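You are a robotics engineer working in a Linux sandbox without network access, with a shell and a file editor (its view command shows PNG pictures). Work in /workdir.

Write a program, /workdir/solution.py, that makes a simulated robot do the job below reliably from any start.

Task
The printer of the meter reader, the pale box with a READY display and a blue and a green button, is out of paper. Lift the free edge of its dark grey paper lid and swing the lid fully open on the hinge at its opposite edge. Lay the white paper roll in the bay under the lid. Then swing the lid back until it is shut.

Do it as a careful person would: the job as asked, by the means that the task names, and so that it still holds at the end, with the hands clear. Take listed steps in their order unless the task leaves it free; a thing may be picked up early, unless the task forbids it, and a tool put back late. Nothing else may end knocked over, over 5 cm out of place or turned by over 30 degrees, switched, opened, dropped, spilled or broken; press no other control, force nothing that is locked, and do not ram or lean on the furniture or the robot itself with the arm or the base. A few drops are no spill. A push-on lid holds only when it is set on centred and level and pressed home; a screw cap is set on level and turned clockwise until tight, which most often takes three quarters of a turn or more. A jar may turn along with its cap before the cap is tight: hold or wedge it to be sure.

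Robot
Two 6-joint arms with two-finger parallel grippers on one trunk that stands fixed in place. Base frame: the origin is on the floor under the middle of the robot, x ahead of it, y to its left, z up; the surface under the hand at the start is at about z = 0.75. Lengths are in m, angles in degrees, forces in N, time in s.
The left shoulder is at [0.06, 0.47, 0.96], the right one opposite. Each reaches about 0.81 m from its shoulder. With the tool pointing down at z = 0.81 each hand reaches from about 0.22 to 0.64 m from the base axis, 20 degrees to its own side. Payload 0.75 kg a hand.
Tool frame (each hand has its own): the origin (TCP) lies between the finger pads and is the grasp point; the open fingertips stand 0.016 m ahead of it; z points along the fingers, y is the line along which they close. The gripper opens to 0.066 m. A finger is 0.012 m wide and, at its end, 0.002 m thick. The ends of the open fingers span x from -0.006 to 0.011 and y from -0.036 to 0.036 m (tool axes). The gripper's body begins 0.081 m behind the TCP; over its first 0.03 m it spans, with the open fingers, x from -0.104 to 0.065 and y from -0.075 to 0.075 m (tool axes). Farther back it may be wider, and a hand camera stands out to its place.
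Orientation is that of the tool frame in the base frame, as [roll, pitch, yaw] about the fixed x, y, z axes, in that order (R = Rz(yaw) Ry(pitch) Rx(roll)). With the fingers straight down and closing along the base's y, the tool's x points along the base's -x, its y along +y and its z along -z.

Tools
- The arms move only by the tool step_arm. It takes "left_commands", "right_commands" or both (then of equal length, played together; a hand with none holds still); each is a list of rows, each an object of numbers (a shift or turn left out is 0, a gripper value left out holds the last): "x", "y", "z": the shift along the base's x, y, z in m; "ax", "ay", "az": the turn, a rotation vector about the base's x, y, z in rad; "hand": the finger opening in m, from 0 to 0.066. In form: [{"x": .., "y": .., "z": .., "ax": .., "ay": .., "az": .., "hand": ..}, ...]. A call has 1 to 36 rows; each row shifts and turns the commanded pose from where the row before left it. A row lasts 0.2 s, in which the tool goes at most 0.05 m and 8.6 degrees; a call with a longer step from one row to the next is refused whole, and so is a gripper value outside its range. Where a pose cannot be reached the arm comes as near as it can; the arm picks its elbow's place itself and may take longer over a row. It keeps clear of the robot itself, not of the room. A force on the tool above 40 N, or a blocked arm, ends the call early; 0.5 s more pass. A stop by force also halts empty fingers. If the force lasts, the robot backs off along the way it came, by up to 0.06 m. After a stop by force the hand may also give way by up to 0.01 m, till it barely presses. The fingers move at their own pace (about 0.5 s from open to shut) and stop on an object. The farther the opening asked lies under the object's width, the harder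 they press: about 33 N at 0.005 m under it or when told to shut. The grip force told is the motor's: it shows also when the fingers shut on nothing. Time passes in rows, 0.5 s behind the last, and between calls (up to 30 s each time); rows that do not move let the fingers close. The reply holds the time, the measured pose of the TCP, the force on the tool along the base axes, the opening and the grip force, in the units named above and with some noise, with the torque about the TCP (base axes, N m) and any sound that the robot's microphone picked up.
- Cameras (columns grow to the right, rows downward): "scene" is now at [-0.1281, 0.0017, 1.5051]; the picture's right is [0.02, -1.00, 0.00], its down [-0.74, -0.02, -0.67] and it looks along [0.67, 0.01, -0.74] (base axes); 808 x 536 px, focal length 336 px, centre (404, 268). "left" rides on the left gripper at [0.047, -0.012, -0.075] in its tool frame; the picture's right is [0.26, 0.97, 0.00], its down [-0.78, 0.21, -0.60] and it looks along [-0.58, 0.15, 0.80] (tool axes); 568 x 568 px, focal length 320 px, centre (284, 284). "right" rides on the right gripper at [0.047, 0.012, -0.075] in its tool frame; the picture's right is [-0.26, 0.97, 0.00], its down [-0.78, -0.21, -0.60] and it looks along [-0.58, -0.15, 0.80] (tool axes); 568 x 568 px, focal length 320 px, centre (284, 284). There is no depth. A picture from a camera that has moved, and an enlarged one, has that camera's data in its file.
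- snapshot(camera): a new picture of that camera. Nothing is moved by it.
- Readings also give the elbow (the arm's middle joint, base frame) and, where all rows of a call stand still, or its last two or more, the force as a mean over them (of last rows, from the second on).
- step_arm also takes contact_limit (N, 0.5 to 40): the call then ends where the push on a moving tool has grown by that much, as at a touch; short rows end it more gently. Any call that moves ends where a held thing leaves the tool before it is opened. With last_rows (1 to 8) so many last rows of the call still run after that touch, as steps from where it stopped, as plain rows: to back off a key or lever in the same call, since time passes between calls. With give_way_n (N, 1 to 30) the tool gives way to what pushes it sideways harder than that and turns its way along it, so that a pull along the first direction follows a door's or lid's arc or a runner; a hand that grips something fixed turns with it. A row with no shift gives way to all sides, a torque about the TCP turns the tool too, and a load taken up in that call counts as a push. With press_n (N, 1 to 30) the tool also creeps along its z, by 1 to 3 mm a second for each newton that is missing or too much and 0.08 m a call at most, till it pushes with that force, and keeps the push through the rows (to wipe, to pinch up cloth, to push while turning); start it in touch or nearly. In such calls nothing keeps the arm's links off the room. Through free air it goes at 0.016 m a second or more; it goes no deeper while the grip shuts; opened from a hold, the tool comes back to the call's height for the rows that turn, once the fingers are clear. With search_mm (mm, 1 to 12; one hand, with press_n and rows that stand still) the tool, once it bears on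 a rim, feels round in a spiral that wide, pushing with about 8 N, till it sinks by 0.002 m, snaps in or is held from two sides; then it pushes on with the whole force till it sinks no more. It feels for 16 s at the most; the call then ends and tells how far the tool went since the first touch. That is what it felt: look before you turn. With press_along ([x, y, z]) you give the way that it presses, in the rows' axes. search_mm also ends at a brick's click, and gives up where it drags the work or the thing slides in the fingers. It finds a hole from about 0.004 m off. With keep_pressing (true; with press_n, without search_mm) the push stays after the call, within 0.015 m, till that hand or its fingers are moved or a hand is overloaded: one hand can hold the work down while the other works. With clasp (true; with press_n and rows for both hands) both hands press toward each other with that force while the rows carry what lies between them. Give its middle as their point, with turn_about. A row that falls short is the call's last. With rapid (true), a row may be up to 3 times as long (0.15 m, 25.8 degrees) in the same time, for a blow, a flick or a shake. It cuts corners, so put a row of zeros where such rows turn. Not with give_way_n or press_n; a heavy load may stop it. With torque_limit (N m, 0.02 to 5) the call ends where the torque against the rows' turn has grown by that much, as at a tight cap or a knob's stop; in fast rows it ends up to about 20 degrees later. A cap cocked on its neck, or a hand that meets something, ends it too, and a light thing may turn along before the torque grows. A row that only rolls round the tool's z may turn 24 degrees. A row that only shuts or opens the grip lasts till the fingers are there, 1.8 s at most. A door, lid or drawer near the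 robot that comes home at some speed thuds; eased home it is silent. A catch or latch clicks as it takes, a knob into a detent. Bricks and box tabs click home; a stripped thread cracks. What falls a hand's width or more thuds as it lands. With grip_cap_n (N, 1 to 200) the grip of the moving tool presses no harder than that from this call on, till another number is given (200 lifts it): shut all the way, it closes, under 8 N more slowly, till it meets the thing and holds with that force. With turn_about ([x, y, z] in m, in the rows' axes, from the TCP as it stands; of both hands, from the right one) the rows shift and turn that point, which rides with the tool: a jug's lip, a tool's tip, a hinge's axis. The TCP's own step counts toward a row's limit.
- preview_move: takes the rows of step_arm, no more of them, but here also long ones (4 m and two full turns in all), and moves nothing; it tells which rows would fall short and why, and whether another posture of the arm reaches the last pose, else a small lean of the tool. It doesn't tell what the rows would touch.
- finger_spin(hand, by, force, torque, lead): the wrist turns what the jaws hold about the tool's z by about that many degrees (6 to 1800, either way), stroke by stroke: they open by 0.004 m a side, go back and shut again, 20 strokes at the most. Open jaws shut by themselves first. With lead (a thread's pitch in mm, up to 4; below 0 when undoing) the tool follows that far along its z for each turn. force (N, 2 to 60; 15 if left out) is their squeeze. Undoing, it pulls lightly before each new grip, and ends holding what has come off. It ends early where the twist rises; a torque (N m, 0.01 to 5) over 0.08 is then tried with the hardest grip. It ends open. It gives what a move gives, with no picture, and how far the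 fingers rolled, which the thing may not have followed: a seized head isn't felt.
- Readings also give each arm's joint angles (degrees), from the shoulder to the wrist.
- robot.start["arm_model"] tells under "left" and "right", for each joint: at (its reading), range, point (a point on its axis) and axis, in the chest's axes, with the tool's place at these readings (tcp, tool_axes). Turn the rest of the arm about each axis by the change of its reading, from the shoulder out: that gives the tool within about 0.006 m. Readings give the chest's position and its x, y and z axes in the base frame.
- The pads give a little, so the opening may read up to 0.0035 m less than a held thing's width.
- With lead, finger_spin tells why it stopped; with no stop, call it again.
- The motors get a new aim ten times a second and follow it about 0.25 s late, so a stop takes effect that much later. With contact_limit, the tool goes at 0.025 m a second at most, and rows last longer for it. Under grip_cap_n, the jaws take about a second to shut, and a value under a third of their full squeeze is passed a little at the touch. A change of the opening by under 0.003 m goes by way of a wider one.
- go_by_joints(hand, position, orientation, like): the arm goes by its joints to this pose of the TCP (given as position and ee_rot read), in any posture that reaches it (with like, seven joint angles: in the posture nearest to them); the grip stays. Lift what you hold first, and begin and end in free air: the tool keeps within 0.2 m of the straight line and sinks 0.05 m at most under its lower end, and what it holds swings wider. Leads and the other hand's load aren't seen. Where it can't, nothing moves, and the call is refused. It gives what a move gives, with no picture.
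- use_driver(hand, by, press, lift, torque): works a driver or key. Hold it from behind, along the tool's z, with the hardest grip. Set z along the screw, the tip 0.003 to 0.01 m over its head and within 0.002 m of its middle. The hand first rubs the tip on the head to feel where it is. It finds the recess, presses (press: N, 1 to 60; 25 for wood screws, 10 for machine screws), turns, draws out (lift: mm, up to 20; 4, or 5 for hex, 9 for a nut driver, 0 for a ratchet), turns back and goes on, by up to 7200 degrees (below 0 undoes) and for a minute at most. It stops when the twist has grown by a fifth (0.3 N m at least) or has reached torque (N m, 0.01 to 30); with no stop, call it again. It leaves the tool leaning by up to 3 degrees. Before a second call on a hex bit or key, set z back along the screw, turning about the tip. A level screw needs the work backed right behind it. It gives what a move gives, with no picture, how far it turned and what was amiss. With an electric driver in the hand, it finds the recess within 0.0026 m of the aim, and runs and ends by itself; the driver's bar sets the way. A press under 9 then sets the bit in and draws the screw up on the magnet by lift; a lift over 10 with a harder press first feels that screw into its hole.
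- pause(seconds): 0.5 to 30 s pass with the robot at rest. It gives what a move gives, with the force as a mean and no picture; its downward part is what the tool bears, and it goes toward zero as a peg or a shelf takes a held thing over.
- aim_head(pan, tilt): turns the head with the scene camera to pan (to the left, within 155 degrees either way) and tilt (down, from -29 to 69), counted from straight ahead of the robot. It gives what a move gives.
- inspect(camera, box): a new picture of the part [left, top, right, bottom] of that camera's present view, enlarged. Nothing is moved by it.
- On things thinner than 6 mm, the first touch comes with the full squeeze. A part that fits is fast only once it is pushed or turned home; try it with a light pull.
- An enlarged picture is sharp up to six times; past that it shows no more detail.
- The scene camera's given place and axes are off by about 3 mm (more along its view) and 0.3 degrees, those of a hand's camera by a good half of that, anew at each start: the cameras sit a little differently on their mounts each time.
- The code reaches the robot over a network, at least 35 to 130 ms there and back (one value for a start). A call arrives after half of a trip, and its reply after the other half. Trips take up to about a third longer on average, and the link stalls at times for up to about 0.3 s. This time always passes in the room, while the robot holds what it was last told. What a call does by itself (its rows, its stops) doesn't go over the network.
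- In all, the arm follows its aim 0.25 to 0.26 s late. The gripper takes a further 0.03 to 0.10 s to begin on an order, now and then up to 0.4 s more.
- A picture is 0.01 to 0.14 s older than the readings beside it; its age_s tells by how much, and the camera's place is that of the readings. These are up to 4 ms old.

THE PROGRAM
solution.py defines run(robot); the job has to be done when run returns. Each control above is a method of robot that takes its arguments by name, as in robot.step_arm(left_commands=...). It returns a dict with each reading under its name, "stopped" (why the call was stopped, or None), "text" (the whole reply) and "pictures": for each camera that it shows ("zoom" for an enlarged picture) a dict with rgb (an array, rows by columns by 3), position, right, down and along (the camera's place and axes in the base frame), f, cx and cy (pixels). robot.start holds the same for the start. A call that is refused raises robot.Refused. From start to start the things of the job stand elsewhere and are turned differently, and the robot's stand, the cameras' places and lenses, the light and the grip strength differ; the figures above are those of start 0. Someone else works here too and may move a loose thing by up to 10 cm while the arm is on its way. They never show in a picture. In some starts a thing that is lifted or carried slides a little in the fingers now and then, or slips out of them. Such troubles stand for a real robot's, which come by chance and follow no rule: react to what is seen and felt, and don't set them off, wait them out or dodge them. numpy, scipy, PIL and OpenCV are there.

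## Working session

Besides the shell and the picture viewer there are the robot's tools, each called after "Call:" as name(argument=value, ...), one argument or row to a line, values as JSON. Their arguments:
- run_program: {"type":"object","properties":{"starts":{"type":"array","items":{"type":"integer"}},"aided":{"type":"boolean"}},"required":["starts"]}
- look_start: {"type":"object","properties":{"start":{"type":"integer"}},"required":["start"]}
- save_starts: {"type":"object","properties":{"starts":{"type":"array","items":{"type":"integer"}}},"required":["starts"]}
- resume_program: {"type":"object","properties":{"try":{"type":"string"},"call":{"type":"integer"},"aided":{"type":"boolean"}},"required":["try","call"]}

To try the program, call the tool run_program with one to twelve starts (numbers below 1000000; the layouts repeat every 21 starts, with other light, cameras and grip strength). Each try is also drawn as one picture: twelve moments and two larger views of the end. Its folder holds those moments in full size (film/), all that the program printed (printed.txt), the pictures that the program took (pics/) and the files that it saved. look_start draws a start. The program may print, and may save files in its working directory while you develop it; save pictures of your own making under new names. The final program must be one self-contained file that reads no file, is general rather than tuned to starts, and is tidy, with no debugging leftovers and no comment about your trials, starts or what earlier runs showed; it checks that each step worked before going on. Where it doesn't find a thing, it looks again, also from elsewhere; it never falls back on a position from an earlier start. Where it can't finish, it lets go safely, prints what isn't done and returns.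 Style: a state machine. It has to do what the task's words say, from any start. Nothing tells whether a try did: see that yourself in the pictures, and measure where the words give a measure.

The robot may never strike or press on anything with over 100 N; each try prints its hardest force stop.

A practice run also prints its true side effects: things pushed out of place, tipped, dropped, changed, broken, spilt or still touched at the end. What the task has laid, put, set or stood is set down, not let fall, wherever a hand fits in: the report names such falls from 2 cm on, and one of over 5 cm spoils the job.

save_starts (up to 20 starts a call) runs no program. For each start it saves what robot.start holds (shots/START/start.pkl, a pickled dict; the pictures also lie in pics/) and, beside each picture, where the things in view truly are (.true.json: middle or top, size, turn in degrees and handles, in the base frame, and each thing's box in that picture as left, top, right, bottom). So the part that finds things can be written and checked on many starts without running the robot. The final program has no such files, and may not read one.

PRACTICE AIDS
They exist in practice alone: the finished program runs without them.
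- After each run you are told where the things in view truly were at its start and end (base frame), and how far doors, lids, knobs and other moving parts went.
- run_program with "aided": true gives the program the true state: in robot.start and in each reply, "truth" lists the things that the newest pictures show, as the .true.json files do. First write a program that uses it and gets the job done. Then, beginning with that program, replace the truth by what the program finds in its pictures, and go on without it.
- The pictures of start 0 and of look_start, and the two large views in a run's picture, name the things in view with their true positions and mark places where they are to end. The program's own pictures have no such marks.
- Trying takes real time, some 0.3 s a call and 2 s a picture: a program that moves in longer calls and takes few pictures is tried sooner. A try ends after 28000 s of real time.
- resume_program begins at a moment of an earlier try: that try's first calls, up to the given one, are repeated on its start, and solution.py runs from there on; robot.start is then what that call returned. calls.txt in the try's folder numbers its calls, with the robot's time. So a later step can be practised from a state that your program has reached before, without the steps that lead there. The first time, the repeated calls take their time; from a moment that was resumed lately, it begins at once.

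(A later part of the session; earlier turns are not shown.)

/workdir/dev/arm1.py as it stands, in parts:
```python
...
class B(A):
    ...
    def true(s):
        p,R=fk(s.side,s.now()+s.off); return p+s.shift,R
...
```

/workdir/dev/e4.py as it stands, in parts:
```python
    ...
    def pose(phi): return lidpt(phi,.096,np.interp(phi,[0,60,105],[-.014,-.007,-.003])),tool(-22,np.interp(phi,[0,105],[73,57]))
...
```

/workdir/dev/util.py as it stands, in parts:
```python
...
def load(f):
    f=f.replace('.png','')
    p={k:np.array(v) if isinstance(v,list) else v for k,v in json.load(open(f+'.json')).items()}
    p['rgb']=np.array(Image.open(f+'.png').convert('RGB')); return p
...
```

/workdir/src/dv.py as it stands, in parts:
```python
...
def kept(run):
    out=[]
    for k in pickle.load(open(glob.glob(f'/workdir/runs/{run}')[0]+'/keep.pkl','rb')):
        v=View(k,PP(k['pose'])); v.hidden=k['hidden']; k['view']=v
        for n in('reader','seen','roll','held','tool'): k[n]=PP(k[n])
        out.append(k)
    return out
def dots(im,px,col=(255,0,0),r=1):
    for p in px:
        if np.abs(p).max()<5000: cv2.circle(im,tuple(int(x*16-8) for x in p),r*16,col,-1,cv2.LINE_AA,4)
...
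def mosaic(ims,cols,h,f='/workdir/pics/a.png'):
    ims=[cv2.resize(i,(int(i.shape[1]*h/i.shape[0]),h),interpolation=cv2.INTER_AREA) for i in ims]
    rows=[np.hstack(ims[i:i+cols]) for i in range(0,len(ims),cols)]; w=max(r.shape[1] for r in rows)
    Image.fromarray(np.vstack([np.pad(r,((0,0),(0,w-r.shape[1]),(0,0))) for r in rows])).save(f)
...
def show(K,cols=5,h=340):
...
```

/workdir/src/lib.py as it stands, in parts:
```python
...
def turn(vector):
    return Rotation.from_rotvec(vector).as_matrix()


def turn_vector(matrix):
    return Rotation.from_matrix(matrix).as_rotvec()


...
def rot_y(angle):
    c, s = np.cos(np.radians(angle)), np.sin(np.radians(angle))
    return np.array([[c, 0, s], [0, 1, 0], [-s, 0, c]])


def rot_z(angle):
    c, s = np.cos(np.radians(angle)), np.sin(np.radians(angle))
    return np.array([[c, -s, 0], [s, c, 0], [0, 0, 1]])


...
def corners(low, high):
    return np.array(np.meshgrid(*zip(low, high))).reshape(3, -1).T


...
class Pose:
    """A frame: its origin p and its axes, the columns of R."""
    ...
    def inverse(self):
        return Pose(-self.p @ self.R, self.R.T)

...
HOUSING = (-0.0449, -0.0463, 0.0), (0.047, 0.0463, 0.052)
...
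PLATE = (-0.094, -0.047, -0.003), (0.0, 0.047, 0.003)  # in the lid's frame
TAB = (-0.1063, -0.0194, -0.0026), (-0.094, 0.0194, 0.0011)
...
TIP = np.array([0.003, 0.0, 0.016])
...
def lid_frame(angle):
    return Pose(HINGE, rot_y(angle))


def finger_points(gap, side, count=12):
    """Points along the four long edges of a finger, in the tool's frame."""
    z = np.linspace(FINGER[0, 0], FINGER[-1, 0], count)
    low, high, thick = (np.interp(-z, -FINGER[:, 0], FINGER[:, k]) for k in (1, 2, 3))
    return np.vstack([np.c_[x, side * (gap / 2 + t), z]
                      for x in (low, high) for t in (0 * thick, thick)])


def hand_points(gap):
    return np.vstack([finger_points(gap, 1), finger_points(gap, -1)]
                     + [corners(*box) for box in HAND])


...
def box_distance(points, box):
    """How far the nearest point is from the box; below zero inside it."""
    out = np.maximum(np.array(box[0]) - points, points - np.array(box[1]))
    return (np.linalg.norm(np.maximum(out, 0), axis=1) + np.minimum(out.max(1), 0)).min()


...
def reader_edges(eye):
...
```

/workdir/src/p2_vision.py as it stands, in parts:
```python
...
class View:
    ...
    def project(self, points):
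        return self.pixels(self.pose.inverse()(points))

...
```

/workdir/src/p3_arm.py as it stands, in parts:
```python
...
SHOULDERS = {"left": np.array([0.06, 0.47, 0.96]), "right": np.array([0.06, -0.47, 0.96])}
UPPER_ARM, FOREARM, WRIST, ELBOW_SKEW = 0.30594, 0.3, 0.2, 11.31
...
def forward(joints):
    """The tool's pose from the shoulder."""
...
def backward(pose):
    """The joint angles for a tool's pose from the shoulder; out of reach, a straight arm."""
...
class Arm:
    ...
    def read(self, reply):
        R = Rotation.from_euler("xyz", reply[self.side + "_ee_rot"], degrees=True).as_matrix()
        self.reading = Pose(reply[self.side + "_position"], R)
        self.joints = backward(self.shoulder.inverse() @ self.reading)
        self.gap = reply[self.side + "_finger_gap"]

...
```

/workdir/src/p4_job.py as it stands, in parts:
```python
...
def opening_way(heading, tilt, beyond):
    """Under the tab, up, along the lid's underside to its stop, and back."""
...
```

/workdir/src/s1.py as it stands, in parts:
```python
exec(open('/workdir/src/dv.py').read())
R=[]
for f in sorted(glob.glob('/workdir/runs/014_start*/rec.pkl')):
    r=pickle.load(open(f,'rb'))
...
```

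```bash
cd /workdir && cat > src/s2.py <<'EOF'
exec(open('/workdir/src/dv.py').read())
R=[]
for f in sorted(glob.glob('/workdir/runs/014_start*/rec.pkl')):
    r=pickle.load(open(f,'rb'))
    if '13' in f.split('/')[-2][4:]: r=r[:8]
    R+= [(f.split('/')[-2],)+x for x in r if x[0]=='left' and not x[6] and (np.abs(x[5]-x[4])>1).sum()>=4 and (x[3]!=0).all()]
names=sorted(set(r[0] for r in R)); print(len(R))
def feats(q):
    base,sh,el,tw,wr,sp=q
    upper=rot_y(sh+ELBOW_SKEW); fore=rot_y(sh+el); T=fore@rot_z(tw)@rot_y(wr)@rot_z(sp)
    axes=[Z,Y,Y,fore[:,2],(fore@rot_z(tw))[:,1],T[:,2]]
    tq=lambda v,a: np.cross(v,-Z)@a
    return np.array([[tq(upper[:,2],a)*(j<2),tq(fore[:,2],a)*(j<3),tq(T[:,2],a),tq(T[:,0],a)] for j,a in enumerate(axes)])
F=np.array([feats(r[3]) for r in R]); H=np.array([r[4] for r in R]); Q=np.array([r[3] for r in R]); ri=np.array([names.index(r[0]) for r in R])
AIM=[forward(r[2]) for r in R]
def cmd(off):
    return np.array([backward(Pose(a.p+off[i,:3]*1e-3,a.R@turn(np.radians(off[i,3:])))) for a,i in zip(AIM,ri)])
def res(x,full=False):
    off=x[:36].reshape(6,6); C=cmd(off); D=C-Q; out=[]; co=[]
    for j in range(6):
        A=np.c_[H[:,j],F[:,j],H[:,j]*np.abs(F[:,j]@[1,.6,.2,0])]
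        c=np.linalg.lstsq(A,D[:,j],rcond=None)[0]; out.append(D[:,j]-A@c); co.append(c)
    if full: return np.array(out).T,np.array(co),D
    return np.r_[np.ravel(out),x*.02]
s=least_squares(res,np.zeros(36),loss='soft_l1',f_scale=.3); print(names); print(s.x.reshape(6,6))
r,co,D=res(s.x,True); print(co); print(r.std(0))
pickle.dump((R,r,D,F,H,Q,ri),open('/tmp/s2.pkl','wb'))
for i in range(len(R)):
    if ri[i]==0: print(Q[i].round().astype(int),H[i].astype(int),D[i],r[i])
EOF
python3 src/s2.py
```

```text
122
['014_start1', '014_start13', '014_start17', '014_start19', '014_start2', '014_start8']
[[-0.91  0.66  7.04  0.98 -0.56 -0.08]
 [ 1.38 -0.39  1.35 -0.07 -0.48  0.06]
 [ 0.51 -0.37  6.7   0.93 -0.69  0.1 ]
 [-0.88  1.72  5.89  0.59 -0.65  0.06]
 [-1.34  0.81  5.45  0.85 -0.71 -0.21]
 [-0.72  1.33  7.45  0.86 -0.79 -0.01]]
[[ 0.2   0.    0.    0.    0.    0.  ]
 [ 0.54 -0.94 -0.71 -0.29 -0.03  0.5 ]
 [ 0.3   0.   -0.41 -0.11 -0.02  0.27]
 [ 0.29 -0.   -0.   -0.38  0.07 -1.13]
 [ 0.33 -0.    0.   -0.34 -0.05 -0.53]
 [ 0.28  0.    0.    0.   -0.28 -0.  ]]
[0.15 0.19 0.29 0.28 0.22 0.32]
[-38  36  76  39  49 111] [-1  1 -1  1 -1  1] [-0.33  0.02 -0.91  0.39 -0.4  -0.14] [-0.13  0.27 -0.01  0.07 -0.01 -0.41]
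[ -20   42   64  -33   52 -113] [ 1  1 -1 -1  1 -1] [ 0.08 -0.31 -0.74 -0.3  -0.01 -0.7 ] [-0.12 -0.01  0.18  0.01 -0.21 -0.4 ]
[ -40   37   73    9   46 -102] [-1 -1  1  1 -1  1] [-0.18 -2.59 -0.21  0.47 -0.06  0.3 ] [ 0.02  0.15 -0.25  0.09  0.37  0.14]
[-49  45  67  28  62 -79] [-1  1 -1  1  1  1] [-0.2  -0.45 -0.44  0.64 -0.05  0.24] [-0.   -0.23  0.4   0.23 -0.37 -0.04]
[ -53   45   91  115   44 -135] [-1  1  1  1 -1 -1] [-0.14  0.07 -0.55 -0.16 -0.04  0.18] [ 0.06  0.31 -0.64 -0.52 -0.01  0.44]
[ -50   51   83  115   41 -134] [ 1  1 -1 -1 -1  1] [ 0.03  0.04 -1.36 -0.64  0.2   0.8 ] [-0.17  0.31 -0.54 -0.62  0.24  0.51]
[-43  53  57  86  31 -94] [ 1  1 -1 -1 -1  1] [ 0.28 -0.66 -0.6   0.09 -0.41  0.07] [ 0.08 -0.28  0.36  0.08 -0.13 -0.23]
[ -44   44   71   93   32 -103] [-1 -1  1  1  1 -1] [-0.26 -2.92  0.11  0.32  0.76 -0.42] [-0.07  0.02  0.07 -0.05  0.37 -0.16]
[  0 -23 104  -2  98   2] [ 1 -1  1 -1  1  1] [ 0.72 -1.   -0.28 -0.33  0.45  0.71] [ 0.52  0.23 -0.35 -0.03  0.07  0.44]
[-49  32  82   7  78  40] [-1  1 -1  1 -1  1] [-0.27  0.29 -1.05  0.23 -0.61  0.24] [-0.07  0.37 -0.27 -0.03 -0.4  -0.03]
[-50  35  86   8  68  38] [-1  1  1  1 -1 -1] [-0.21  0.09 -0.21  0.25 -0.44 -0.59] [-0.02  0.16 -0.32 -0.02 -0.22 -0.31]
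[-59  18  99   9  71  42] [-1 -1  1  1  1  1] [-0.25 -2.14  0.12  0.32  0.19  0.17] [-0.05 -0.06  0.02  0.06 -0.21 -0.12]
[-59  24 106  10  59  40] [ 1  1  1  1 -1 -1] [ 0.05 -0.06  0.11  0.37 -0.29 -0.56] [-0.15 -0.09 -0.02  0.1  -0.07 -0.28]
[-61  38  98  88  48  56] [-1  1 -1  1 -1  1] [-0.03 -0.24 -0.56  0.63 -0.1  -0.42] [ 0.17 -0.07  0.22  0.28 -0.01 -0.69]
[-52  43  70  56  49  98] [ 1  1 -1 -1  1  1] [ 0.29 -0.2  -1.32 -0.22  0.43  0.53] [ 0.09  0.08 -0.42 -0.24  0.12  0.27]
[-45  58  42  45  53 117] [ 1  1 -1 -1  1  1] [ 0.16 -0.19 -1.55 -0.06  0.27  0.47] [-0.04  0.19 -0.6  -0.08  0.08  0.21]
[-46  59  45  48  49 113] [ 1  1  1  1 -1 -1] [ 0.29 -0.7   0.18  0.27 -0.5   0.05] [ 0.1  -0.32  0.16 -0.07 -0.1   0.35]
[-38  36  75  42  49 111] [ 1 -1  1 -1 -1 -1] [ 0.37 -3.1   0.65 -0.23 -0.55 -0.07] [ 0.18 -0.38  0.61 -0.19 -0.17  0.22]
[-17  47  68 -89  35 106] [ 1  1 -1 -1 -1 -1] [ 0.27 -0.65 -0.46 -0.01 -0.22 -0.36] [ 0.08 -0.32  0.48  0.38  0.01 -0.09]
[-18  56  54 -81  35  97] [-1  1 -1  1  1 -1] [-0.03 -0.07 -1.43  0.07  0.36 -0.36] [ 0.17  0.31 -0.48  0.12  0.01 -0.1 ]
[-33  42  76 -33  18  44] [-1  1 -1  1  1 -1] [-0.17 -0.3  -0.72  0.75  0.07 -0.88] [ 0.02 -0.01  0.19  0.56 -0.04 -0.61]
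[-34  34  81 -21  23  30] [ 1 -1  1  1  1 -1] [ 0.37 -3.02  0.57 -0.28 -0.12  0.3 ] [ 0.18 -0.29  0.52 -0.48 -0.21  0.57]
[ -20   43   62  -32   54 -115] [ 1  1 -1 -1  1 -1] [ 0.17 -0.58 -0.34 -0.04 -0.19 -0.34] [-0.03 -0.28  0.58  0.27 -0.38 -0.06]
[  1 -23 105   0  97  -1] [ 1 -1  1  1  1  1] [ 0.74 -1.5   0.29  0.15  0.21  0.96] [ 0.54 -0.27  0.22 -0.15 -0.17  0.68]
```

```bash
cd /workdir && python3 - <<'EOF'
import json,glob
for s in range(21):
    t=json.load(open(glob.glob(f'shots/{s}/pics/*scene.true.json')[0]))
    t=t if isinstance(t,list) else t.get('things',t)
    print(s,[(x['name'][:14],x.get('centre'),x.get('yaw')) for x in t if x['name'] not in('paper lid',) and 'button' not in x['name']])
EOF
```

```text
0 [('printer paper ', [0.274, -0.033, 0.771], -132.0), ('ultrasonic wat', [0.538, -0.307, 0.803], -90.0), ('bench scale', [0.59, -0.095, 0.759], -90.0), ('tester clamp l', [0.55, 0.44, 0.846], None), ('meter reader', [0.588, 0.18, 0.791], -90.0), ('ultrasonic wat', [0.66, -0.307, 0.803], -90.0)]
1 [('printer paper ', [0.371, 0.147, 0.771], -178.0), ('ultrasonic wat', [0.538, -0.307, 0.803], -90.0)]
2 [('printer paper ', [0.23, -0.046, 0.771], 77.0), ('ultrasonic wat', [0.538, -0.307, 0.803], -90.0), ('bench scale', [0.59, -0.095, 0.759], -90.0), ('ultrasonic wat', [0.66, -0.307, 0.803], -90.0), ('meter reader', [0.588, 0.18, 0.791], -90.0), ('tester clamp l', [0.55, 0.439, 0.846], None)]
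3 [('printer paper ', [0.274, -0.048, 0.771], 141.0), ('ultrasonic wat', [0.538, -0.307, 0.803], -90.0), ('bench scale', [0.59, -0.095, 0.759], -90.0), ('meter reader', [0.588, 0.18, 0.791], -90.0), ('tester clamp l', [0.55, 0.44, 0.846], None)]
4 [('printer paper ', [0.325, 0.08, 0.771], -162.0), ('tester clamp l', [0.55, 0.44, 0.846], None), ('meter reader', [0.588, 0.18, 0.791], -90.0)]
5 [('printer paper ', [0.27, 0.005, 0.771], 169.0), ('meter reader', [0.588, 0.18, 0.791], -90.0), ('tester clamp l', [0.55, 0.439, 0.846], None), ('ultrasonic wat', [0.538, -0.307, 0.803], -90.0)]
6 [('printer paper ', [0.257, -0.002, 0.771], -86.0), ('paper roll bay', None, -90.0), ('ultrasonic wat', [0.538, -0.257, 0.803], -90.0), ('meter reader', [0.588, 0.23, 0.791], -90.0), ('bench scale', [0.59, -0.045, 0.759], -90.0)]
7 [('printer paper ', [0.263, 0.11, 0.771], 151.0), ('tester clamp l', [0.55, 0.439, 0.846], None), ('meter reader', [0.588, 0.18, 0.791], -90.0), ('tester clamp r', [0.55, 0.536, 0.807], None), ('hand pump leve', [0.715, 0.523, 0.982], None), ('bench scale', [0.59, -0.095, 0.759], -90.0)]
8 [('printer paper ', [0.431, 0.05, 0.771], -3.0), ('ultrasonic wat', [0.538, -0.307, 0.803], -90.0), ('bench scale', [0.59, -0.095, 0.759], -90.0), ('meter reader', [0.588, 0.18, 0.791], -90.0), ('tester clamp l', [0.55, 0.44, 0.846], None), ('ultrasonic wat', [0.66, -0.307, 0.803], -90.0)]
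9 [('printer paper ', [0.358, 0.041, 0.771], -130.0), ('ultrasonic wat', [0.538, -0.307, 0.803], -90.0), ('bench scale', [0.59, -0.095, 0.759], -90.0), ('meter reader', [0.588, 0.18, 0.791], -90.0), ('tester clamp l', [0.55, 0.44, 0.846], None), ('ultrasonic wat', [0.66, -0.307, 0.803], -90.0)]
10 [('printer paper ', [0.347, 0.011, 0.771], -69.0), ('ultrasonic wat', [0.538, -0.307, 0.803], -90.0), ('tester clamp l', [0.55, 0.44, 0.846], None), ('bench scale', [0.59, -0.095, 0.759], -90.0), ('meter reader', [0.588, 0.18, 0.791], -90.0)]
11 [('printer paper ', [0.405, 0.021, 0.771], -8.0), ('ultrasonic wat', [0.538, -0.307, 0.803], -90.0), ('meter reader', [0.588, 0.18, 0.791], -90.0), ('bench scale', [0.59, -0.095, 0.759], -90.0), ('tester clamp l', [0.55, 0.44, 0.846], None), ('ultrasonic wat', [0.66, -0.307, 0.803], -90.0)]
12 [('printer paper ', [0.263, -0.033, 0.771], -48.0), ('paper roll bay', None, -90.0), ('meter reader', [0.588, 0.18, 0.791], -90.0), ('tester clamp l', [0.55, 0.44, 0.846], None), ('ultrasonic wat', [0.538, -0.307, 0.803], -90.0), ('bench scale', [0.59, -0.095, 0.759], -90.0), ('tester clamp r', [0.55, 0.536, 0.807], None)]
13 [('printer paper ', [0.219, 0.18, 0.771], 130.0), ('paper roll bay', None, -45.0), ('meter reader', [0.288, 0.542, 0.791], -45.0), ('tester clamp l', [0.078, 0.7, 0.846], None), ('worn fibre was', [0.315, 0.73, 0.755], -45.0), ('scrap dish', [0.332, 0.735, 0.763], -45.0), ('bench scale', [0.484, 0.35, 0.759], -45.0), ('tester clamp r', [0.01, 0.768, 0.807], None), ('test record pa', [0.527, 0.604, 0.754], -45.0), ('hand pump leve', [0.136, 0.875, 0.982], None), ('meter reader c', [0.473, 0.736, 0.772], None), ('ink pad', [0.587, 0.495, 0.756], -45.0)]
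14 [('printer paper ', [0.235, 0.062, 0.771], 78.0), ('bench scale', [0.59, -0.095, 0.759], -90.0), ('meter reader', [0.588, 0.18, 0.791], -90.0), ('ultrasonic wat', [0.538, -0.307, 0.803], -90.0), ('tester clamp l', [0.55, 0.44, 0.846], None)]
15 [('printer paper ', [0.254, 0.083, 0.771], 63.0), ('paper roll bay', None, -90.0), ('meter reader', [0.588, 0.18, 0.791], -90.0), ('tester clamp l', [0.55, 0.44, 0.846], None), ('ultrasonic wat', [0.538, -0.307, 0.803], -90.0)]
16 [('printer paper ', [0.257, 0.07, 0.771], -77.0), ('meter reader', [0.588, 0.18, 0.791], -90.0), ('tester clamp l', [0.55, 0.439, 0.846], None), ('bench scale', [0.59, -0.095, 0.759], -90.0), ('ultrasonic wat', [0.538, -0.307, 0.803], -90.0), ('tester clamp r', [0.55, 0.536, 0.807], None)]
17 [('printer paper ', [0.241, 0.022, 0.771], -178.0), ('meter reader', [0.588, 0.18, 0.791], -90.0), ('tester clamp l', [0.55, 0.44, 0.846], None)]
18 [('printer paper ', [0.29, -0.06, 0.771], 34.0), ('meter reader', [0.588, 0.23, 0.791], -90.0), ('ultrasonic wat', [0.538, -0.257, 0.803], -90.0)]
19 [('printer paper ', [0.418, -0.016, 0.771], -94.0), ('ultrasonic wat', [0.538, -0.207, 0.803], -90.0), ('meter reader', [0.588, 0.28, 0.791], -90.0), ('bench scale', [0.59, 0.005, 0.759], -90.0), ('tester clamp l', [0.55, 0.539, 0.846], None)]
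20 [('printer paper ', [0.364, 0.177, 0.771], -54.0), ('tester clamp l', [0.55, 0.489, 0.846], None), ('meter reader', [0.588, 0.23, 0.791], -90.0), ('tester clamp r', [0.55, 0.586, 0.807], None), ('hand pump leve', [0.715, 0.573, 0.982], None), ('ultrasonic wat', [0.538, -0.257, 0.803], -90.0), ('bench scale', [0.59, -0.045, 0.759], -90.0)]
```

View /workdir/runs/014_start17/film.png

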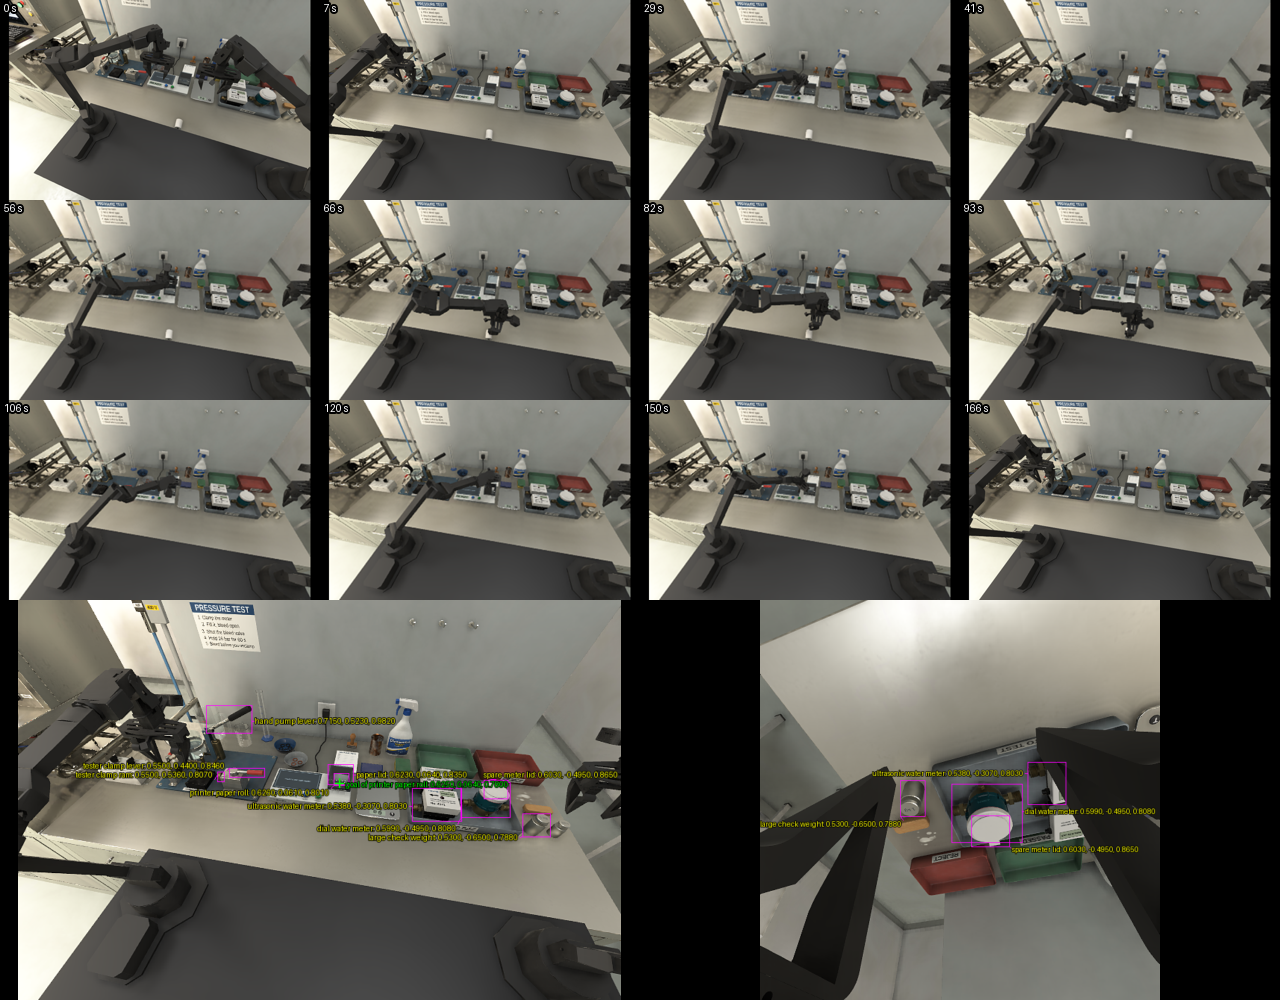

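```bash
cd /workdir && sed -n '/STATE find_roll/,/STATE lay_roll/p' runs/014_start17/log.txt | cut -c1-150 | grep -v '^   #'; echo; sed -n '/STATE shut_lid/,$p' runs/014_start17/log.txt | cut -c1-170
```

```text
STATE find_roll
   lift 0
      miss [-1.71 -5.   14.51] a [1, -23, 104, -2, 98, 2] mid [-1.0, -0.2, 0.4, -0.5, -0.2, 0.2] half [0.3, 1.2, 0.6, 0.4, 0.3, 0.4]
cand 0.946 [0.24 0.02 0.77] (81, 0.93)
STATE approach_roll
   lift 0
      miss [-9.62  1.53 -5.07] a [-71, 40, 65, 3, 85, 16] mid [-0.6, -0.5, -0.1, 0.4, -0.7, -0.6] half [0.3, 1.2, 0.6, 0.4, 0.3, 0.4]
cand 0.824 [0.24 0.02 0.77] (68, 0.89)
roll [-0.68 -1.16 -0.64] -0.113
STATE pick_roll
      miss [-2.16  2.04 -3.35] a [-70, 42, 73, 5, 74, 15] mid [-0.7, -0.4, -0.6, 0.6, -0.4, -0.7] half [0.2, 1.3, 0.3, 0.4, 0.1, 0.4]
      miss [-2.86 -1.46 -1.15] a [-70, 42, 72, 5, 74, 15] mid [-0.5, -0.5, -0.6, 0.7, -0.3, -0.7] half [0.1, 1.2, 0.3, 0.4, 0.2, 0.4]
      miss [-0.66 -0.96  1.35] a [-70, 42, 72, 5, 75, 14] mid [-0.5, -0.6, -0.6, 0.7, -0.6, -0.7] half [0.2, 1.3, 0.3, 0.3, 0.0, 0.3]
      miss [-0.96 -2.36  1.85] a [-70, 42, 72, 5, 74, 15] mid [-0.5, -0.5, -0.5, 0.9, -0.5, -0.7] half [0.2, 1.2, 0.4, 0.2, 0.0, 0.3]
      miss [-0.76  0.24 -0.25] a [-70, 42, 73, 5, 74, 15] mid [-0.5, -0.5, -0.6, 0.9, -0.5, -0.7] half [0.2, 1.3, 0.3, 0.3, 0.1, 0.3]
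cand 0.791 [0.24 0.02 0.77] (36, 0.47)
cand 0.339 [ 0.22 -0.03  0.77] None
cand 0.303 [0.22 0.07 0.77] None
STATE approach_roll
   lift 0
      miss [-0.8  -2.3  -0.43] a [-71, 40, 65, 5, 84, 15] mid [-0.3, -0.5, -0.7, 0.9, -0.1, -0.8] half [0.1, 1.3, 0.3, 0.2, 0.2, 0.3]
cand 0.869 [0.24 0.02 0.77] (54, 0.71)
roll [-3.53  2.65 13.13] -0.685
STATE pick_roll
      miss [ 0.62 -1.45 -0.23] a [-70, 41, 72, 5, 76, 15] mid [-0.4, -0.8, -0.1, 0.9, -0.4, -0.8] half [0.1, 1.1, 0.6, 0.3, 0.4, 0.3]
      miss [ 0.22  1.35 -2.63] a [-70, 41, 73, 5, 75, 15] mid [-0.4, -0.9, -0.2, 1.0, -0.4, -0.9] half [0.2, 1.2, 0.5, 0.3, 0.3, 0.3]
      miss [ 0.42 -0.35  2.17] a [-71, 40, 73, 5, 75, 15] mid [-0.4, -0.7, -0.2, 0.9, -0.4, -0.8] half [0.1, 1.1, 0.5, 0.2, 0.3, 0.2]
      miss [-0.78 -0.45  0.57] a [-71, 40, 73, 5, 75, 15] mid [-0.4, -0.7, -0.2, 1.0, -0.4, -0.8] half [0.1, 1.1, 0.5, 0.2, 0.3, 0.2]
cand 0.819 [0.24 0.02 0.77] (40, 0.53)
cand 0.334 [0.22 0.07 0.77] None
cand 0.311 [ 0.22 -0.13  0.77] None
STATE approach_roll
   lift 0
      miss [ 0.01 -0.79 -1.45] a [-68, 41, 60, 0, 90, 19] mid [-0.4, -1.0, 0.0, 1.0, -0.4, -0.6] half [0.2, 1.0, 0.4, 0.2, 0.3, 0.3]
cand 0.864 [0.24 0.02 0.77] (58, 0.76)
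roll [ 2.   -0.52 -3.21] 0.845
STATE pick_roll
      miss [0.74 0.37 1.95] a [-68, 43, 70, 0, 78, 19] mid [-0.4, -0.8, -0.0, 0.9, -0.5, -0.6] half [0.2, 1.1, 0.4, 0.2, 0.3, 0.3]
      miss [-0.26 -0.93  0.05] a [-68, 43, 69, 0, 78, 19] mid [-0.3, -0.9, 0.1, 0.9, -0.5, -0.7] half [0.1, 1.0, 0.3, 0.2, 0.3, 0.3]
cand 0.841 [0.24 0.02 0.77] (70, 0.92)
roll [ 1.51 -1.58 -9.5 ] -0.051
      miss [1.72 1.19 0.66] a [-67, 44, 69, 0, 78, 20] mid [-0.5, -0.8, 0.1, 0.9, -0.6, -0.7] half [0.0, 1.1, 0.3, 0.2, 0.4, 0.3]
      miss [0.92 0.69 0.46] a [-67, 44, 69, 0, 78, 19] mid [-0.5, -0.8, 0.1, 0.9, -0.7, -0.7] half [0.1, 1.1, 0.3, 0.2, 0.5, 0.3]
cand 0.84 [0.24 0.02 0.77] (69, 0.91)
roll [-0.07  0.03 -0.02] -0.042
      miss [-0.7  -0.87  0.13] a [-68, 45, 73, 0, 73, 19] mid [-0.5, -0.7, -0.0, 1.0, -0.5, -0.7] half [0.0, 1.1, 0.2, 0.2, 0.4, 0.3]
between (57, 0.88, array([-7.9 ,  0.47, 20.46]), array([ 0.02,  0.99, -0.1 ])) 0.066
   TRUE printer paper roll [0.24, 0.026, 0.799] -178.0 0
      miss [-1.92  4.06 -2.44] a [-68, 42, 73, 0, 76, 19] mid [-0.5, -0.7, -0.5, 1.0, -0.5, -0.7] half [0.0, 1.1, 0.5, 0.2, 0.4, 0.3]
between (55, 0.98, array([-8.06,  1.56, 19.77]), array([ 0.02,  0.99, -0.1 ])) 0.057
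STATE lay_roll

STATE shut_lid
   #71 l 3 t 119.2 F [2.9, -2.3, -6.8] gap 0.066  
      miss [ 2.31 -2.66  4.24] a [-46, 52, 40, 44, 52, 114] mid [0.1, -3.3, 2.3, 2.1, -2.7, -2.5] half [0.1, 1.8, 0.1, 0.1, 0.3, 0.2]
   #72 l 3 t 120.5 F [14.4, -14.7, 0.6] gap 0.066  
      miss [ 2.38 -0.76  9.22] a [-46, 52, 45, 44, 53, 114] mid [0.1, -3.3, 3.3, 2.1, -2.7, -2.5] half [0.1, 1.8, 0.7, 0.1, 0.3, 0.2]
   lift 0
   #73 l 5 t 122.1 F [15.8, -12.6, -2.6] gap 0.066  
      miss [-4.34  3.11 12.92] a [-39, 34, 76, 42, 48, 107] mid [0.2, -1.9, 2.0, 2.1, -2.8, -2.6] half [0.1, 1.7, 0.5, 0.1, 0.3, 0.2]
sight 220 1.0 1.46 [-0.64 -1.28 -0.89]
   lift 0
   #75 l 33 t 129.8 F [-9.5, 3.2, 4.3] gap 0.0  
      miss [ -1.58  10.39 -17.06] a [-17, 46, 70, -89, 33, 102] mid [-0.2, -1.8, 0.8, 1.4, -1.7, -1.9] half [0.0, 1.7, 0.8, 0.3, 0.1, 0.1]
   #77 l 11 t 132.9 F [-20.1, 7.0, 5.2] gap 0.0  
      miss [ 1.52  4.37 -8.03] a [-18, 56, 54, -82, 33, 94] mid [-0.3, -2.0, 0.7, 0.8, -1.3, -1.3] half [0.1, 1.6, 0.8, 0.0, 0.3, 0.0]
   TRUE paper lid [0.627, 0.064, 0.854] 22.8 
   #78 l 36 t 140.8 F [0.5, 1.4, 2.7] gap 0.0  
   TRUE paper lid [0.624, 0.064, 0.847] 13.6 
   #79 l 8 t 143.0 F [-14.9, 10.4, 3.0] gap 0.0  
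      miss [-0.18 -0.26  4.36] a [-34, 41, 77, -32, 17, 38] mid [-0.4, -1.5, 0.3, 1.7, -1.1, -2.1] half [0.1, 1.6, 0.8, 0.0, 0.3, 0.0]
   TRUE paper lid [0.623, 0.064, 0.835] -0.0 
   #80 l 31 t 149.9 F [-8.6, 4.4, 7.1] gap 0.0  ['heard: thud']
      miss [ 1.15 -2.97  5.98] a [-35, 44, 74, -25, 18, 30] mid [-0.4, -1.5, 0.3, 1.7, -1.1, -2.1] half [0.1, 1.6, 0.8, 0.0, 0.3, 0.0]
down [-26.92  11.57  62.4 ]
   #81 l 6 t 151.7 F [15.5, -9.5, -6.0] gap 0.0  
      miss [-2.6 -1.1  2.6] a [-34, 33, 82, -22, 21, 27] mid [-0.4, -1.1, -0.3, 2.3, -0.6, -2.8] half [0.1, 1.4, 0.5, 0.3, 0.5, 0.3]
   lift 0
   #82 l 35 t 159.4 F [-20.9, 7.1, -1.4] gap 0.066  
      miss [ 0.52  0.22 -4.45] a [-21, 42, 63, -32, 52, -120] mid [0.3, -1.3, 0.2, 1.6, -0.4, -2.1] half [0.3, 1.3, 0.4, 0.4, 0.6, 0.1]
sight 228 0.991 0.631 [-0.03  0.15 -0.44]
tab 0.2 0.8
STATE finish
   lift 0
   #85 l 24 t 165.4 F [10.3, -0.9, 6.0] gap 0.066  
      miss [-2.91  6.3   8.51] a [1, -23, 106, 1, 96, -2] mid [-0.6, 0.1, 0.7, 1.2, -0.6, -1.2] half [0.3, 1.3, 0.4, 0.4, 0.6, 0.1]
```

```bash
cd /workdir && cat > /tmp/v.py <<'EOF'
exec(open('/workdir/src/dv.py').read())
K=[k for k in kept('014_start17') if k['name'] in('roll','held','bay','rollzoom')]
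show(K,4,380)
EOF
python3 /tmp/v.py
```

```text
(no output)
```

View /workdir/pics/a.png

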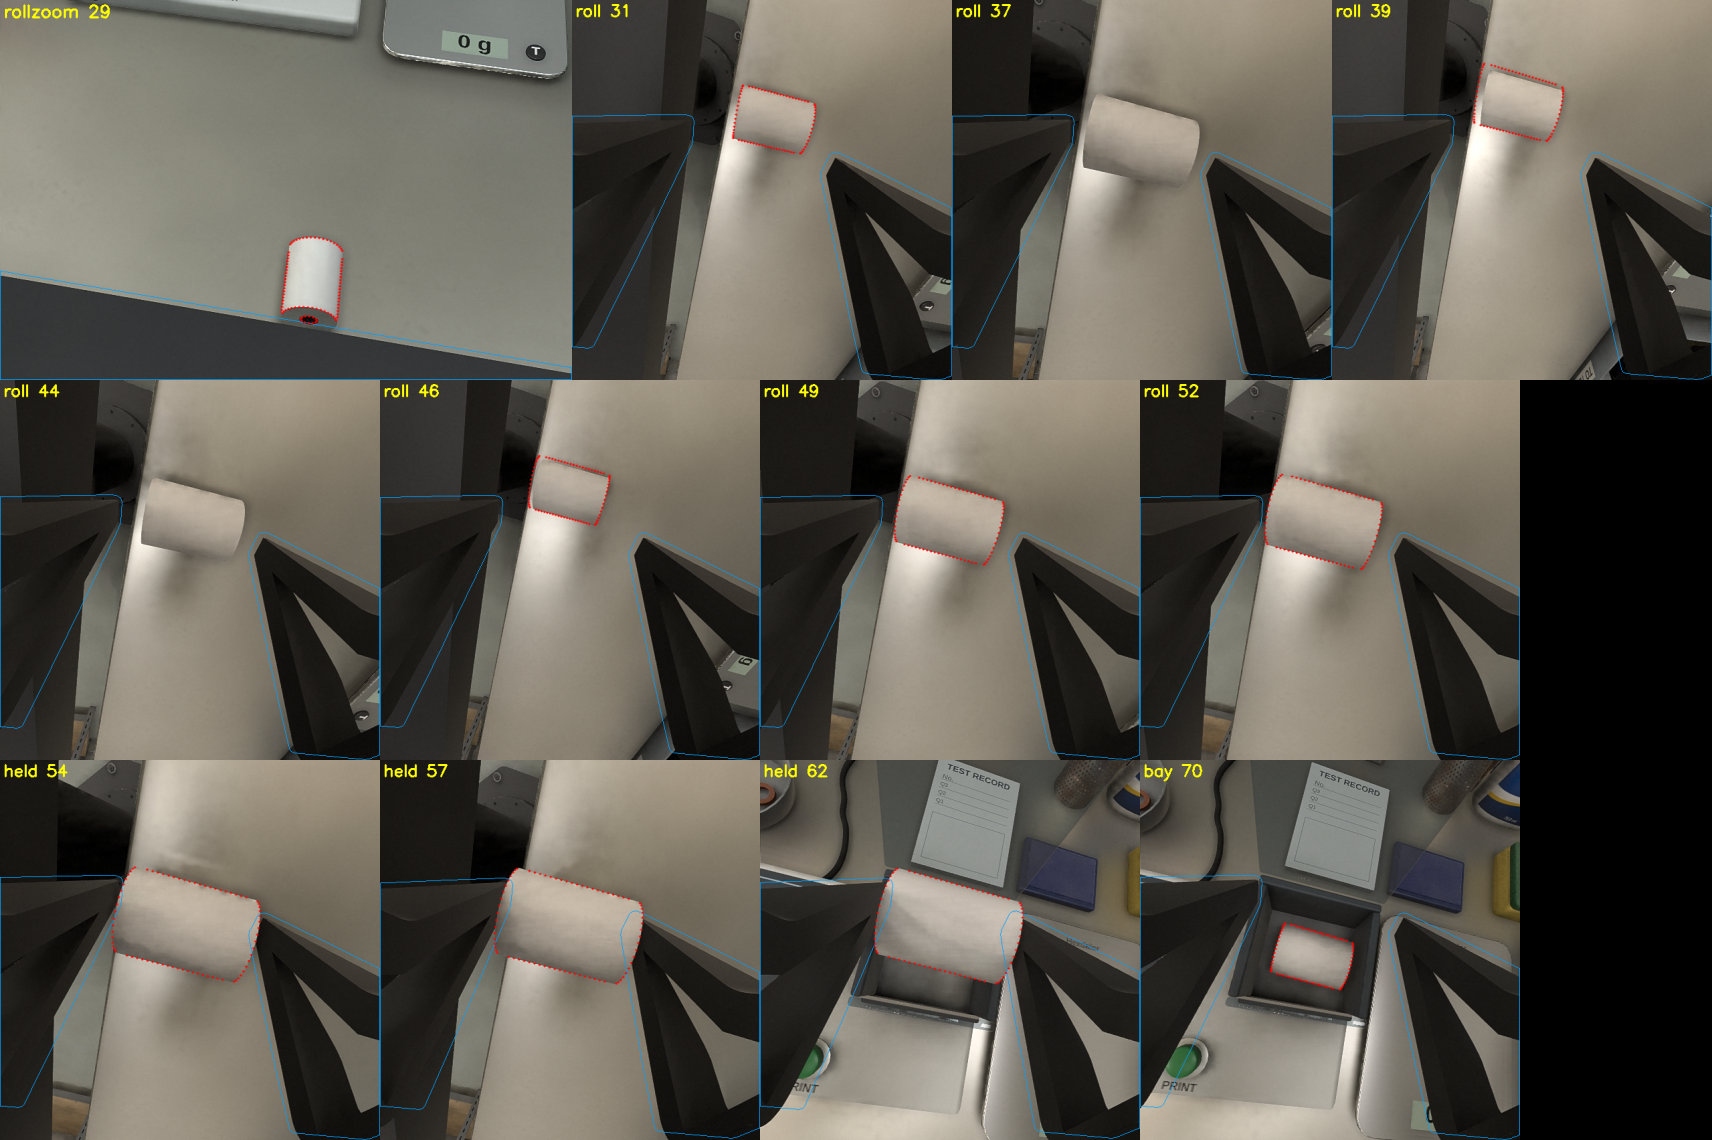

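```bash
cd /workdir && cat > /tmp/v.py <<'EOF'
exec(open('/workdir/src/dv.py').read())
ims=[]
for run in('014_start13','014_start17','014_start1'):
  for k in kept(run):
    if k['name']=='prehook':
        v=k['view']; im=v.rgb.copy(); r=k['reader']
        dots(im,v.project((r@lid_frame(0))(corners(*TAB))),(255,0,0),2); dots(im,v.project(r(corners(*HOUSING))),(0,255,0),2)
        dots(im,v.project(r(reader_edges(r.inverse()(v.pose.p))[:,:3])),(255,255,0),1)
        dots(im,v.project(k['tool'](np.array([TIP]))),(0,255,255),2)
        ims.append(im)
mosaic(ims,4,480)
EOF
python3 /tmp/v.py; ls runs/014_start13/film
```

```text
00_0s.png
01_6s.png
02_25s.png
03_31s.png
04_42s.png
05_54s.png
06_69s.png
07_85s.png
08_100s.png
09_109s.png
10_127s.png
11_142s.png
```

View /workdir/pics/a.png

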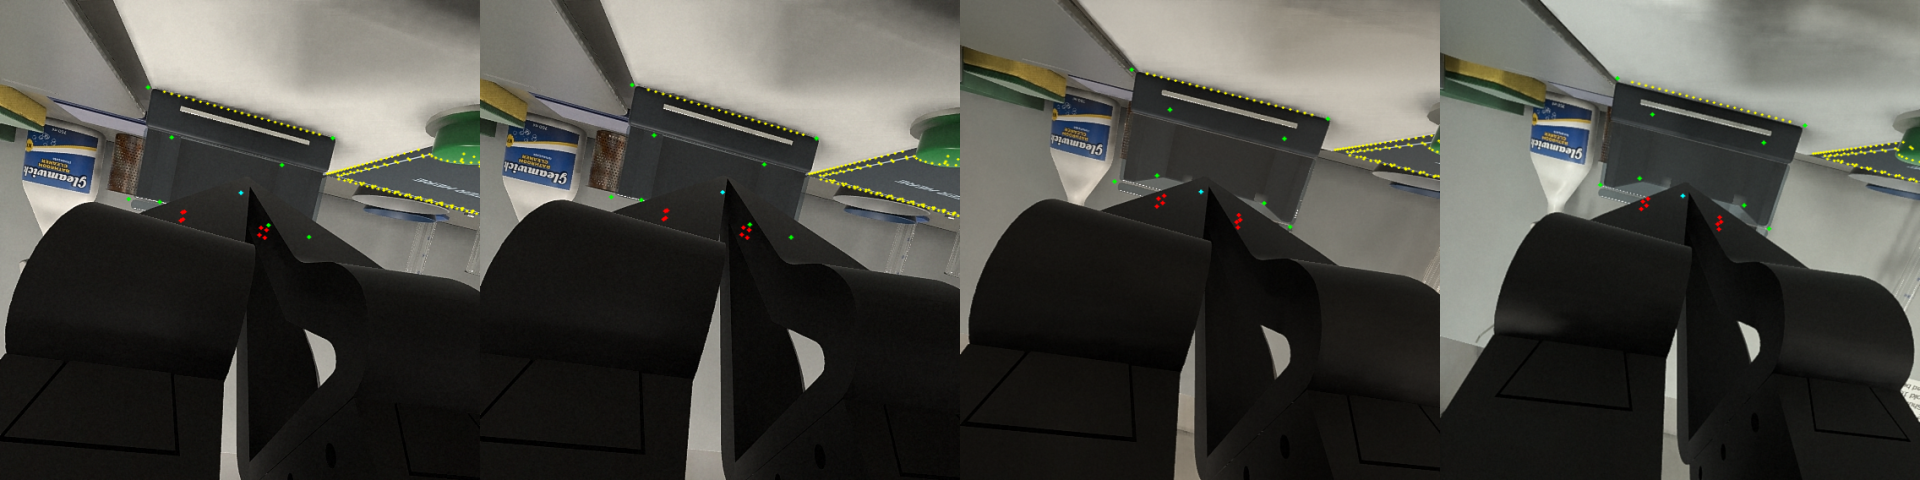

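```bash
cd /workdir && cat > src/s3.py <<'EOF'
exec(open('/workdir/src/dv.py').read())
import re
rows=[]
for d in sorted(glob.glob('/workdir/runs/014_start*')):
    rec=pickle.load(open(d+'/rec.pkl','rb')); L=open(d+'/log.txt').read().split('\n'); i=0; F=None
    for l in L:
        m=re.match(r'   #\d+ . \d+ t \S+ F (\[.*?\])',l)
        if m: F=eval(m.group(1))
        if l.startswith('      miss'):
            r=rec[i]; i+=1
            if r[0]=='left' and not r[6] and (r[3]!=0).all(): rows.append((d[-7:],r[2],r[3],np.array(F)))
def J(q):
    a=forward(q); return np.array([np.r_[forward(q+1e-3*e).p-a.p,turn_vector(forward(q+1e-3*e).R@a.R.T)]/np.radians(1e-3) for e in np.eye(6)]).T
A=np.vstack([np.linalg.inv(J(q)).T[:3]*h for n,q,h,F in rows]); b=np.concatenate([F for *_,F in rows])
x=np.linalg.lstsq(A,b,rcond=None)[0]; print(x,b.std(),(b-A@x).std())
from itertools import product
for q in([-40,21,147,84,61,-164],[-53,45,91,115,44,-135],[-45,58,42,45,53,117],[-16,2,141,90,51,-134],[-34,41,77,-32,17,38]):
    M=np.linalg.inv(J(np.array(q,float))).T[:3]*x
    print(q,max(np.linalg.norm(M@s) for s in product((-1,1),repeat=6))); print(M)
EOF
python3 src/s3.py; grep -B2 -h '^hook' runs/014_start*/log.txt | grep -v miss | cut -c1-100
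```

```text
[-0.31 -2.17 -1.44 -0.07 -0.16 -0.06] 10.001197677632787 2.786386855494149
[-40, 21, 147, 84, 61, -164] 13.302456281869826
[[-0.88 -1.62  3.89 -0.12  0.06 -0.15]
 [-1.04  1.36 -3.26 -0.31  0.14  0.12]
 [ 0.    9.94 -0.78  0.17 -0.07 -0.3 ]]
[-53, 45, 91, 115, 44, -135] 14.159405020796601
[[-0.53 -3.02  4.45 -0.01  0.29 -0.1 ]
 [-0.4   4.   -5.9  -0.26 -0.02  0.23]
 [ 0.    5.19 -0.74  0.13  0.13 -0.16]]
[-45, 58, 42, 45, 53, 117] 32.88129214017543
[[ -0.37  -9.68  12.65   0.2   -0.35  -0.32]
 [ -0.37   9.68 -12.65  -0.14   0.62   0.18]
 [ -0.     2.42   1.72   0.09  -0.26  -0.13]]
[-16, 2, 141, 90, 51, -134] 12.662547470402323
[[-0.34 -5.34  4.92 -0.01  0.11 -0.08]
 [-1.18  1.53 -1.41 -0.25  0.37  0.02]
 [ 0.    7.37  1.19  0.26 -0.   -0.35]]
[-34, 41, 77, -32, 17, 38] 16.87375037080892
[[-0.34 -5.7   7.24 -0.15 -0.41  0.1 ]
 [-0.5   3.85 -4.88  0.45  0.1  -0.46]
 [ 0.    3.66  0.8  -0.29 -0.3   0.26]]
   #21 l 7 t 41.2 F [-10.4, 9.9, 6.5] gap 0.0  
hook [-52.98  -1.15  40.33]
--
   #20 l 7 t 40.3 F [-24.3, -8.6, 13.0] gap 0.0  
hook [-55.59   3.8   39.81]
--
   #26 l 7 t 48.4 F [-6.6, 2.4, 0.6] gap 0.0  
hook [-49.92   1.87  42.16]
--
   #22 l 7 t 43.6 F [-10.5, 11.5, 5.7] gap 0.0  
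hook [-50.45   5.51  38.17]
--
   #21 l 7 t 41.8 F [-13.5, 11.1, 8.0] gap 0.0  
hook [-54.34  -0.44  40.43]
--
   #20 l 7 t 39.9 F [-12.4, 12.8, 7.1] gap 0.0  
hook [-51.22   2.93  39.3 ]
--
   #22 l 7 t 41.5 F [-11.2, 12.2, 6.5] gap 0.0  
hook [-54.17   0.65  39.24]
```

```bash
cd /workdir && cat > /tmp/v.py <<'EOF'
exec(open('/workdir/src/dv.py').read())
K=[k for k in kept('014_start13') if k['name']=='prehook']; r=K[0]['reader']
e=np.array([-0.05,-0.23,0.35,2.33,-1.49,-1.9,0.63,0.02])
T=lambda q:Pose(SHOULDERS['left'])@Pose(R=turn(np.radians(np.r_[e[6:8],0])))@forward(q+e[:6])
for x in pickle.load(open('/workdir/runs/014_start13/rec.pkl','rb'))[7:17]:
    a=r.inverse()@T(x[4]); b=r.inverse()@T(x[2]); print(a(TIP)*1e3,'->',b(TIP)*1e3,b.R[:,2])
for tilt,hd in((60,0),(70,-10),(62,-8)):
  print(tilt)
  for w in opening_way(hd,tilt,1.5)[:8]:
    P=np.vstack([finger_points(0,s,200) for s in(1,-1)]); P=w(P)
    # least lid angle that is free of the fingers
    ang=next(a for a in np.arange(0,110,.5) if min(box_distance(lid_frame(a).inverse()(P),b) for b in(PLATE,TAB))>0)
    print(w(TIP)*1e3,ang,'housing %.1f'%(1e3*box_distance(P,HOUSING)),'tab %.1f'%(1e3*box_distance(lid_frame(0).inverse()(P),TAB)), 'body %.1f'%(1e3*box_distance(w(hand_points(0)),((-0.122,-0.05,-0.03),(0.052,0.28,0)))))
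EOF
python3 /tmp/v.py
```

```text
[-121.27  129.53   72.16] -> [-84.18  -0.97  61.17] [ 0.87  0.   -0.49]
[-84.18  -0.97  61.17] -> [-84.75   1.09  40.38] [ 0.86  0.01 -0.51]
[-84.75   1.09  40.38] -> [-55.6   3.8  39.8] [ 0.87  0.01 -0.5 ]
[-52.61   2.15  68.96] -> [-78.06   4.69  98.99] [ 0.85  0.01 -0.52]
[-78.06   4.69  98.99] -> [-84.99  -1.59  60.06] [ 0.87 -0.   -0.5 ]
[-84.99  -1.59  60.06] -> [-84.24   0.33  40.41] [ 0.87  0.   -0.5 ]
[-84.24   0.33  40.41] -> [-49.94   1.87  42.15] [ 0.87  0.01 -0.49]
[-49.94   1.87  42.15] -> [ 45.28   2.22 134.05] [ 0.87 -0.   -0.5 ]
[ 45.28   2.22 134.05] -> [ 64.36  -0.93 133.71] [ 0.87 -0.   -0.5 ]
[ 64.36  -0.93 133.71] -> [ 16.28  -0.18 163.2 ] [ 0.87 -0.01 -0.5 ]
60
[-85.   0.  41.] 0.0 housing 37.5 tab 24.3 body 36.5
[-53.   0.  41.] 0.5 housing 5.5 tab -0.2 body 36.5
[-53.   0.  62.] 0.0 housing 11.7 tab 1.4 body 54.0
[-42.9    0.    74.95] 0.0 housing 18.5 tab 14.5 body 61.8
[-36.64   0.    85.53] 0.0 housing 29.0 tab 26.2 body 70.8
[-29.22   0.    94.82] 0.0 housing 38.3 tab 37.2 body 79.2
[-20.85   0.   102.71] 0.0 housing 46.2 tab 47.2 body 87.0
[-11.93   0.   109.26] 0.0 housing 52.8 tab 56.0 body 93.6
70
[-85.   0.  41.] 0.0 housing 38.0 tab 24.6 body 36.2
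[-53.   0.  41.] 0.0 housing 6.0 tab 1.1 body 19.4
[-53.   0.  62.] 0.0 housing 10.6 tab 1.1 body 34.4
[-42.9    0.    74.95] 0.0 housing 18.1 tab 14.2 body 43.3
[-36.64   0.    85.53] 0.0 housing 28.7 tab 25.4 body 53.3
[-29.22   0.    94.82] 0.0 housing 38.0 tab 35.5 body 62.6
[-20.85   0.   102.71] 0.0 housing 45.9 tab 44.2 body 70.4
[-11.93   0.   109.26] 0.0 housing 52.5 tab 51.7 body 77.0
62
[-85.   0.  41.] 0.0 housing 37.4 tab 24.2 body 36.4
[-53.   0.  41.] 0.5 housing 5.4 tab -0.3 body 31.3
[-53.   0.  62.] 0.0 housing 11.3 tab 1.3 body 48.4
[-42.9    0.    74.95] 0.0 housing 18.4 tab 14.4 body 57.2
[-36.64   0.    85.53] 0.0 housing 29.0 tab 26.1 body 66.7
[-29.22   0.    94.82] 0.0 housing 38.3 tab 36.9 body 75.8
[-20.85   0.   102.71] 0.0 housing 46.2 tab 46.6 body 83.6
[-11.93   0.   109.26] 0.0 housing 52.7 tab 55.1 body 90.2
```

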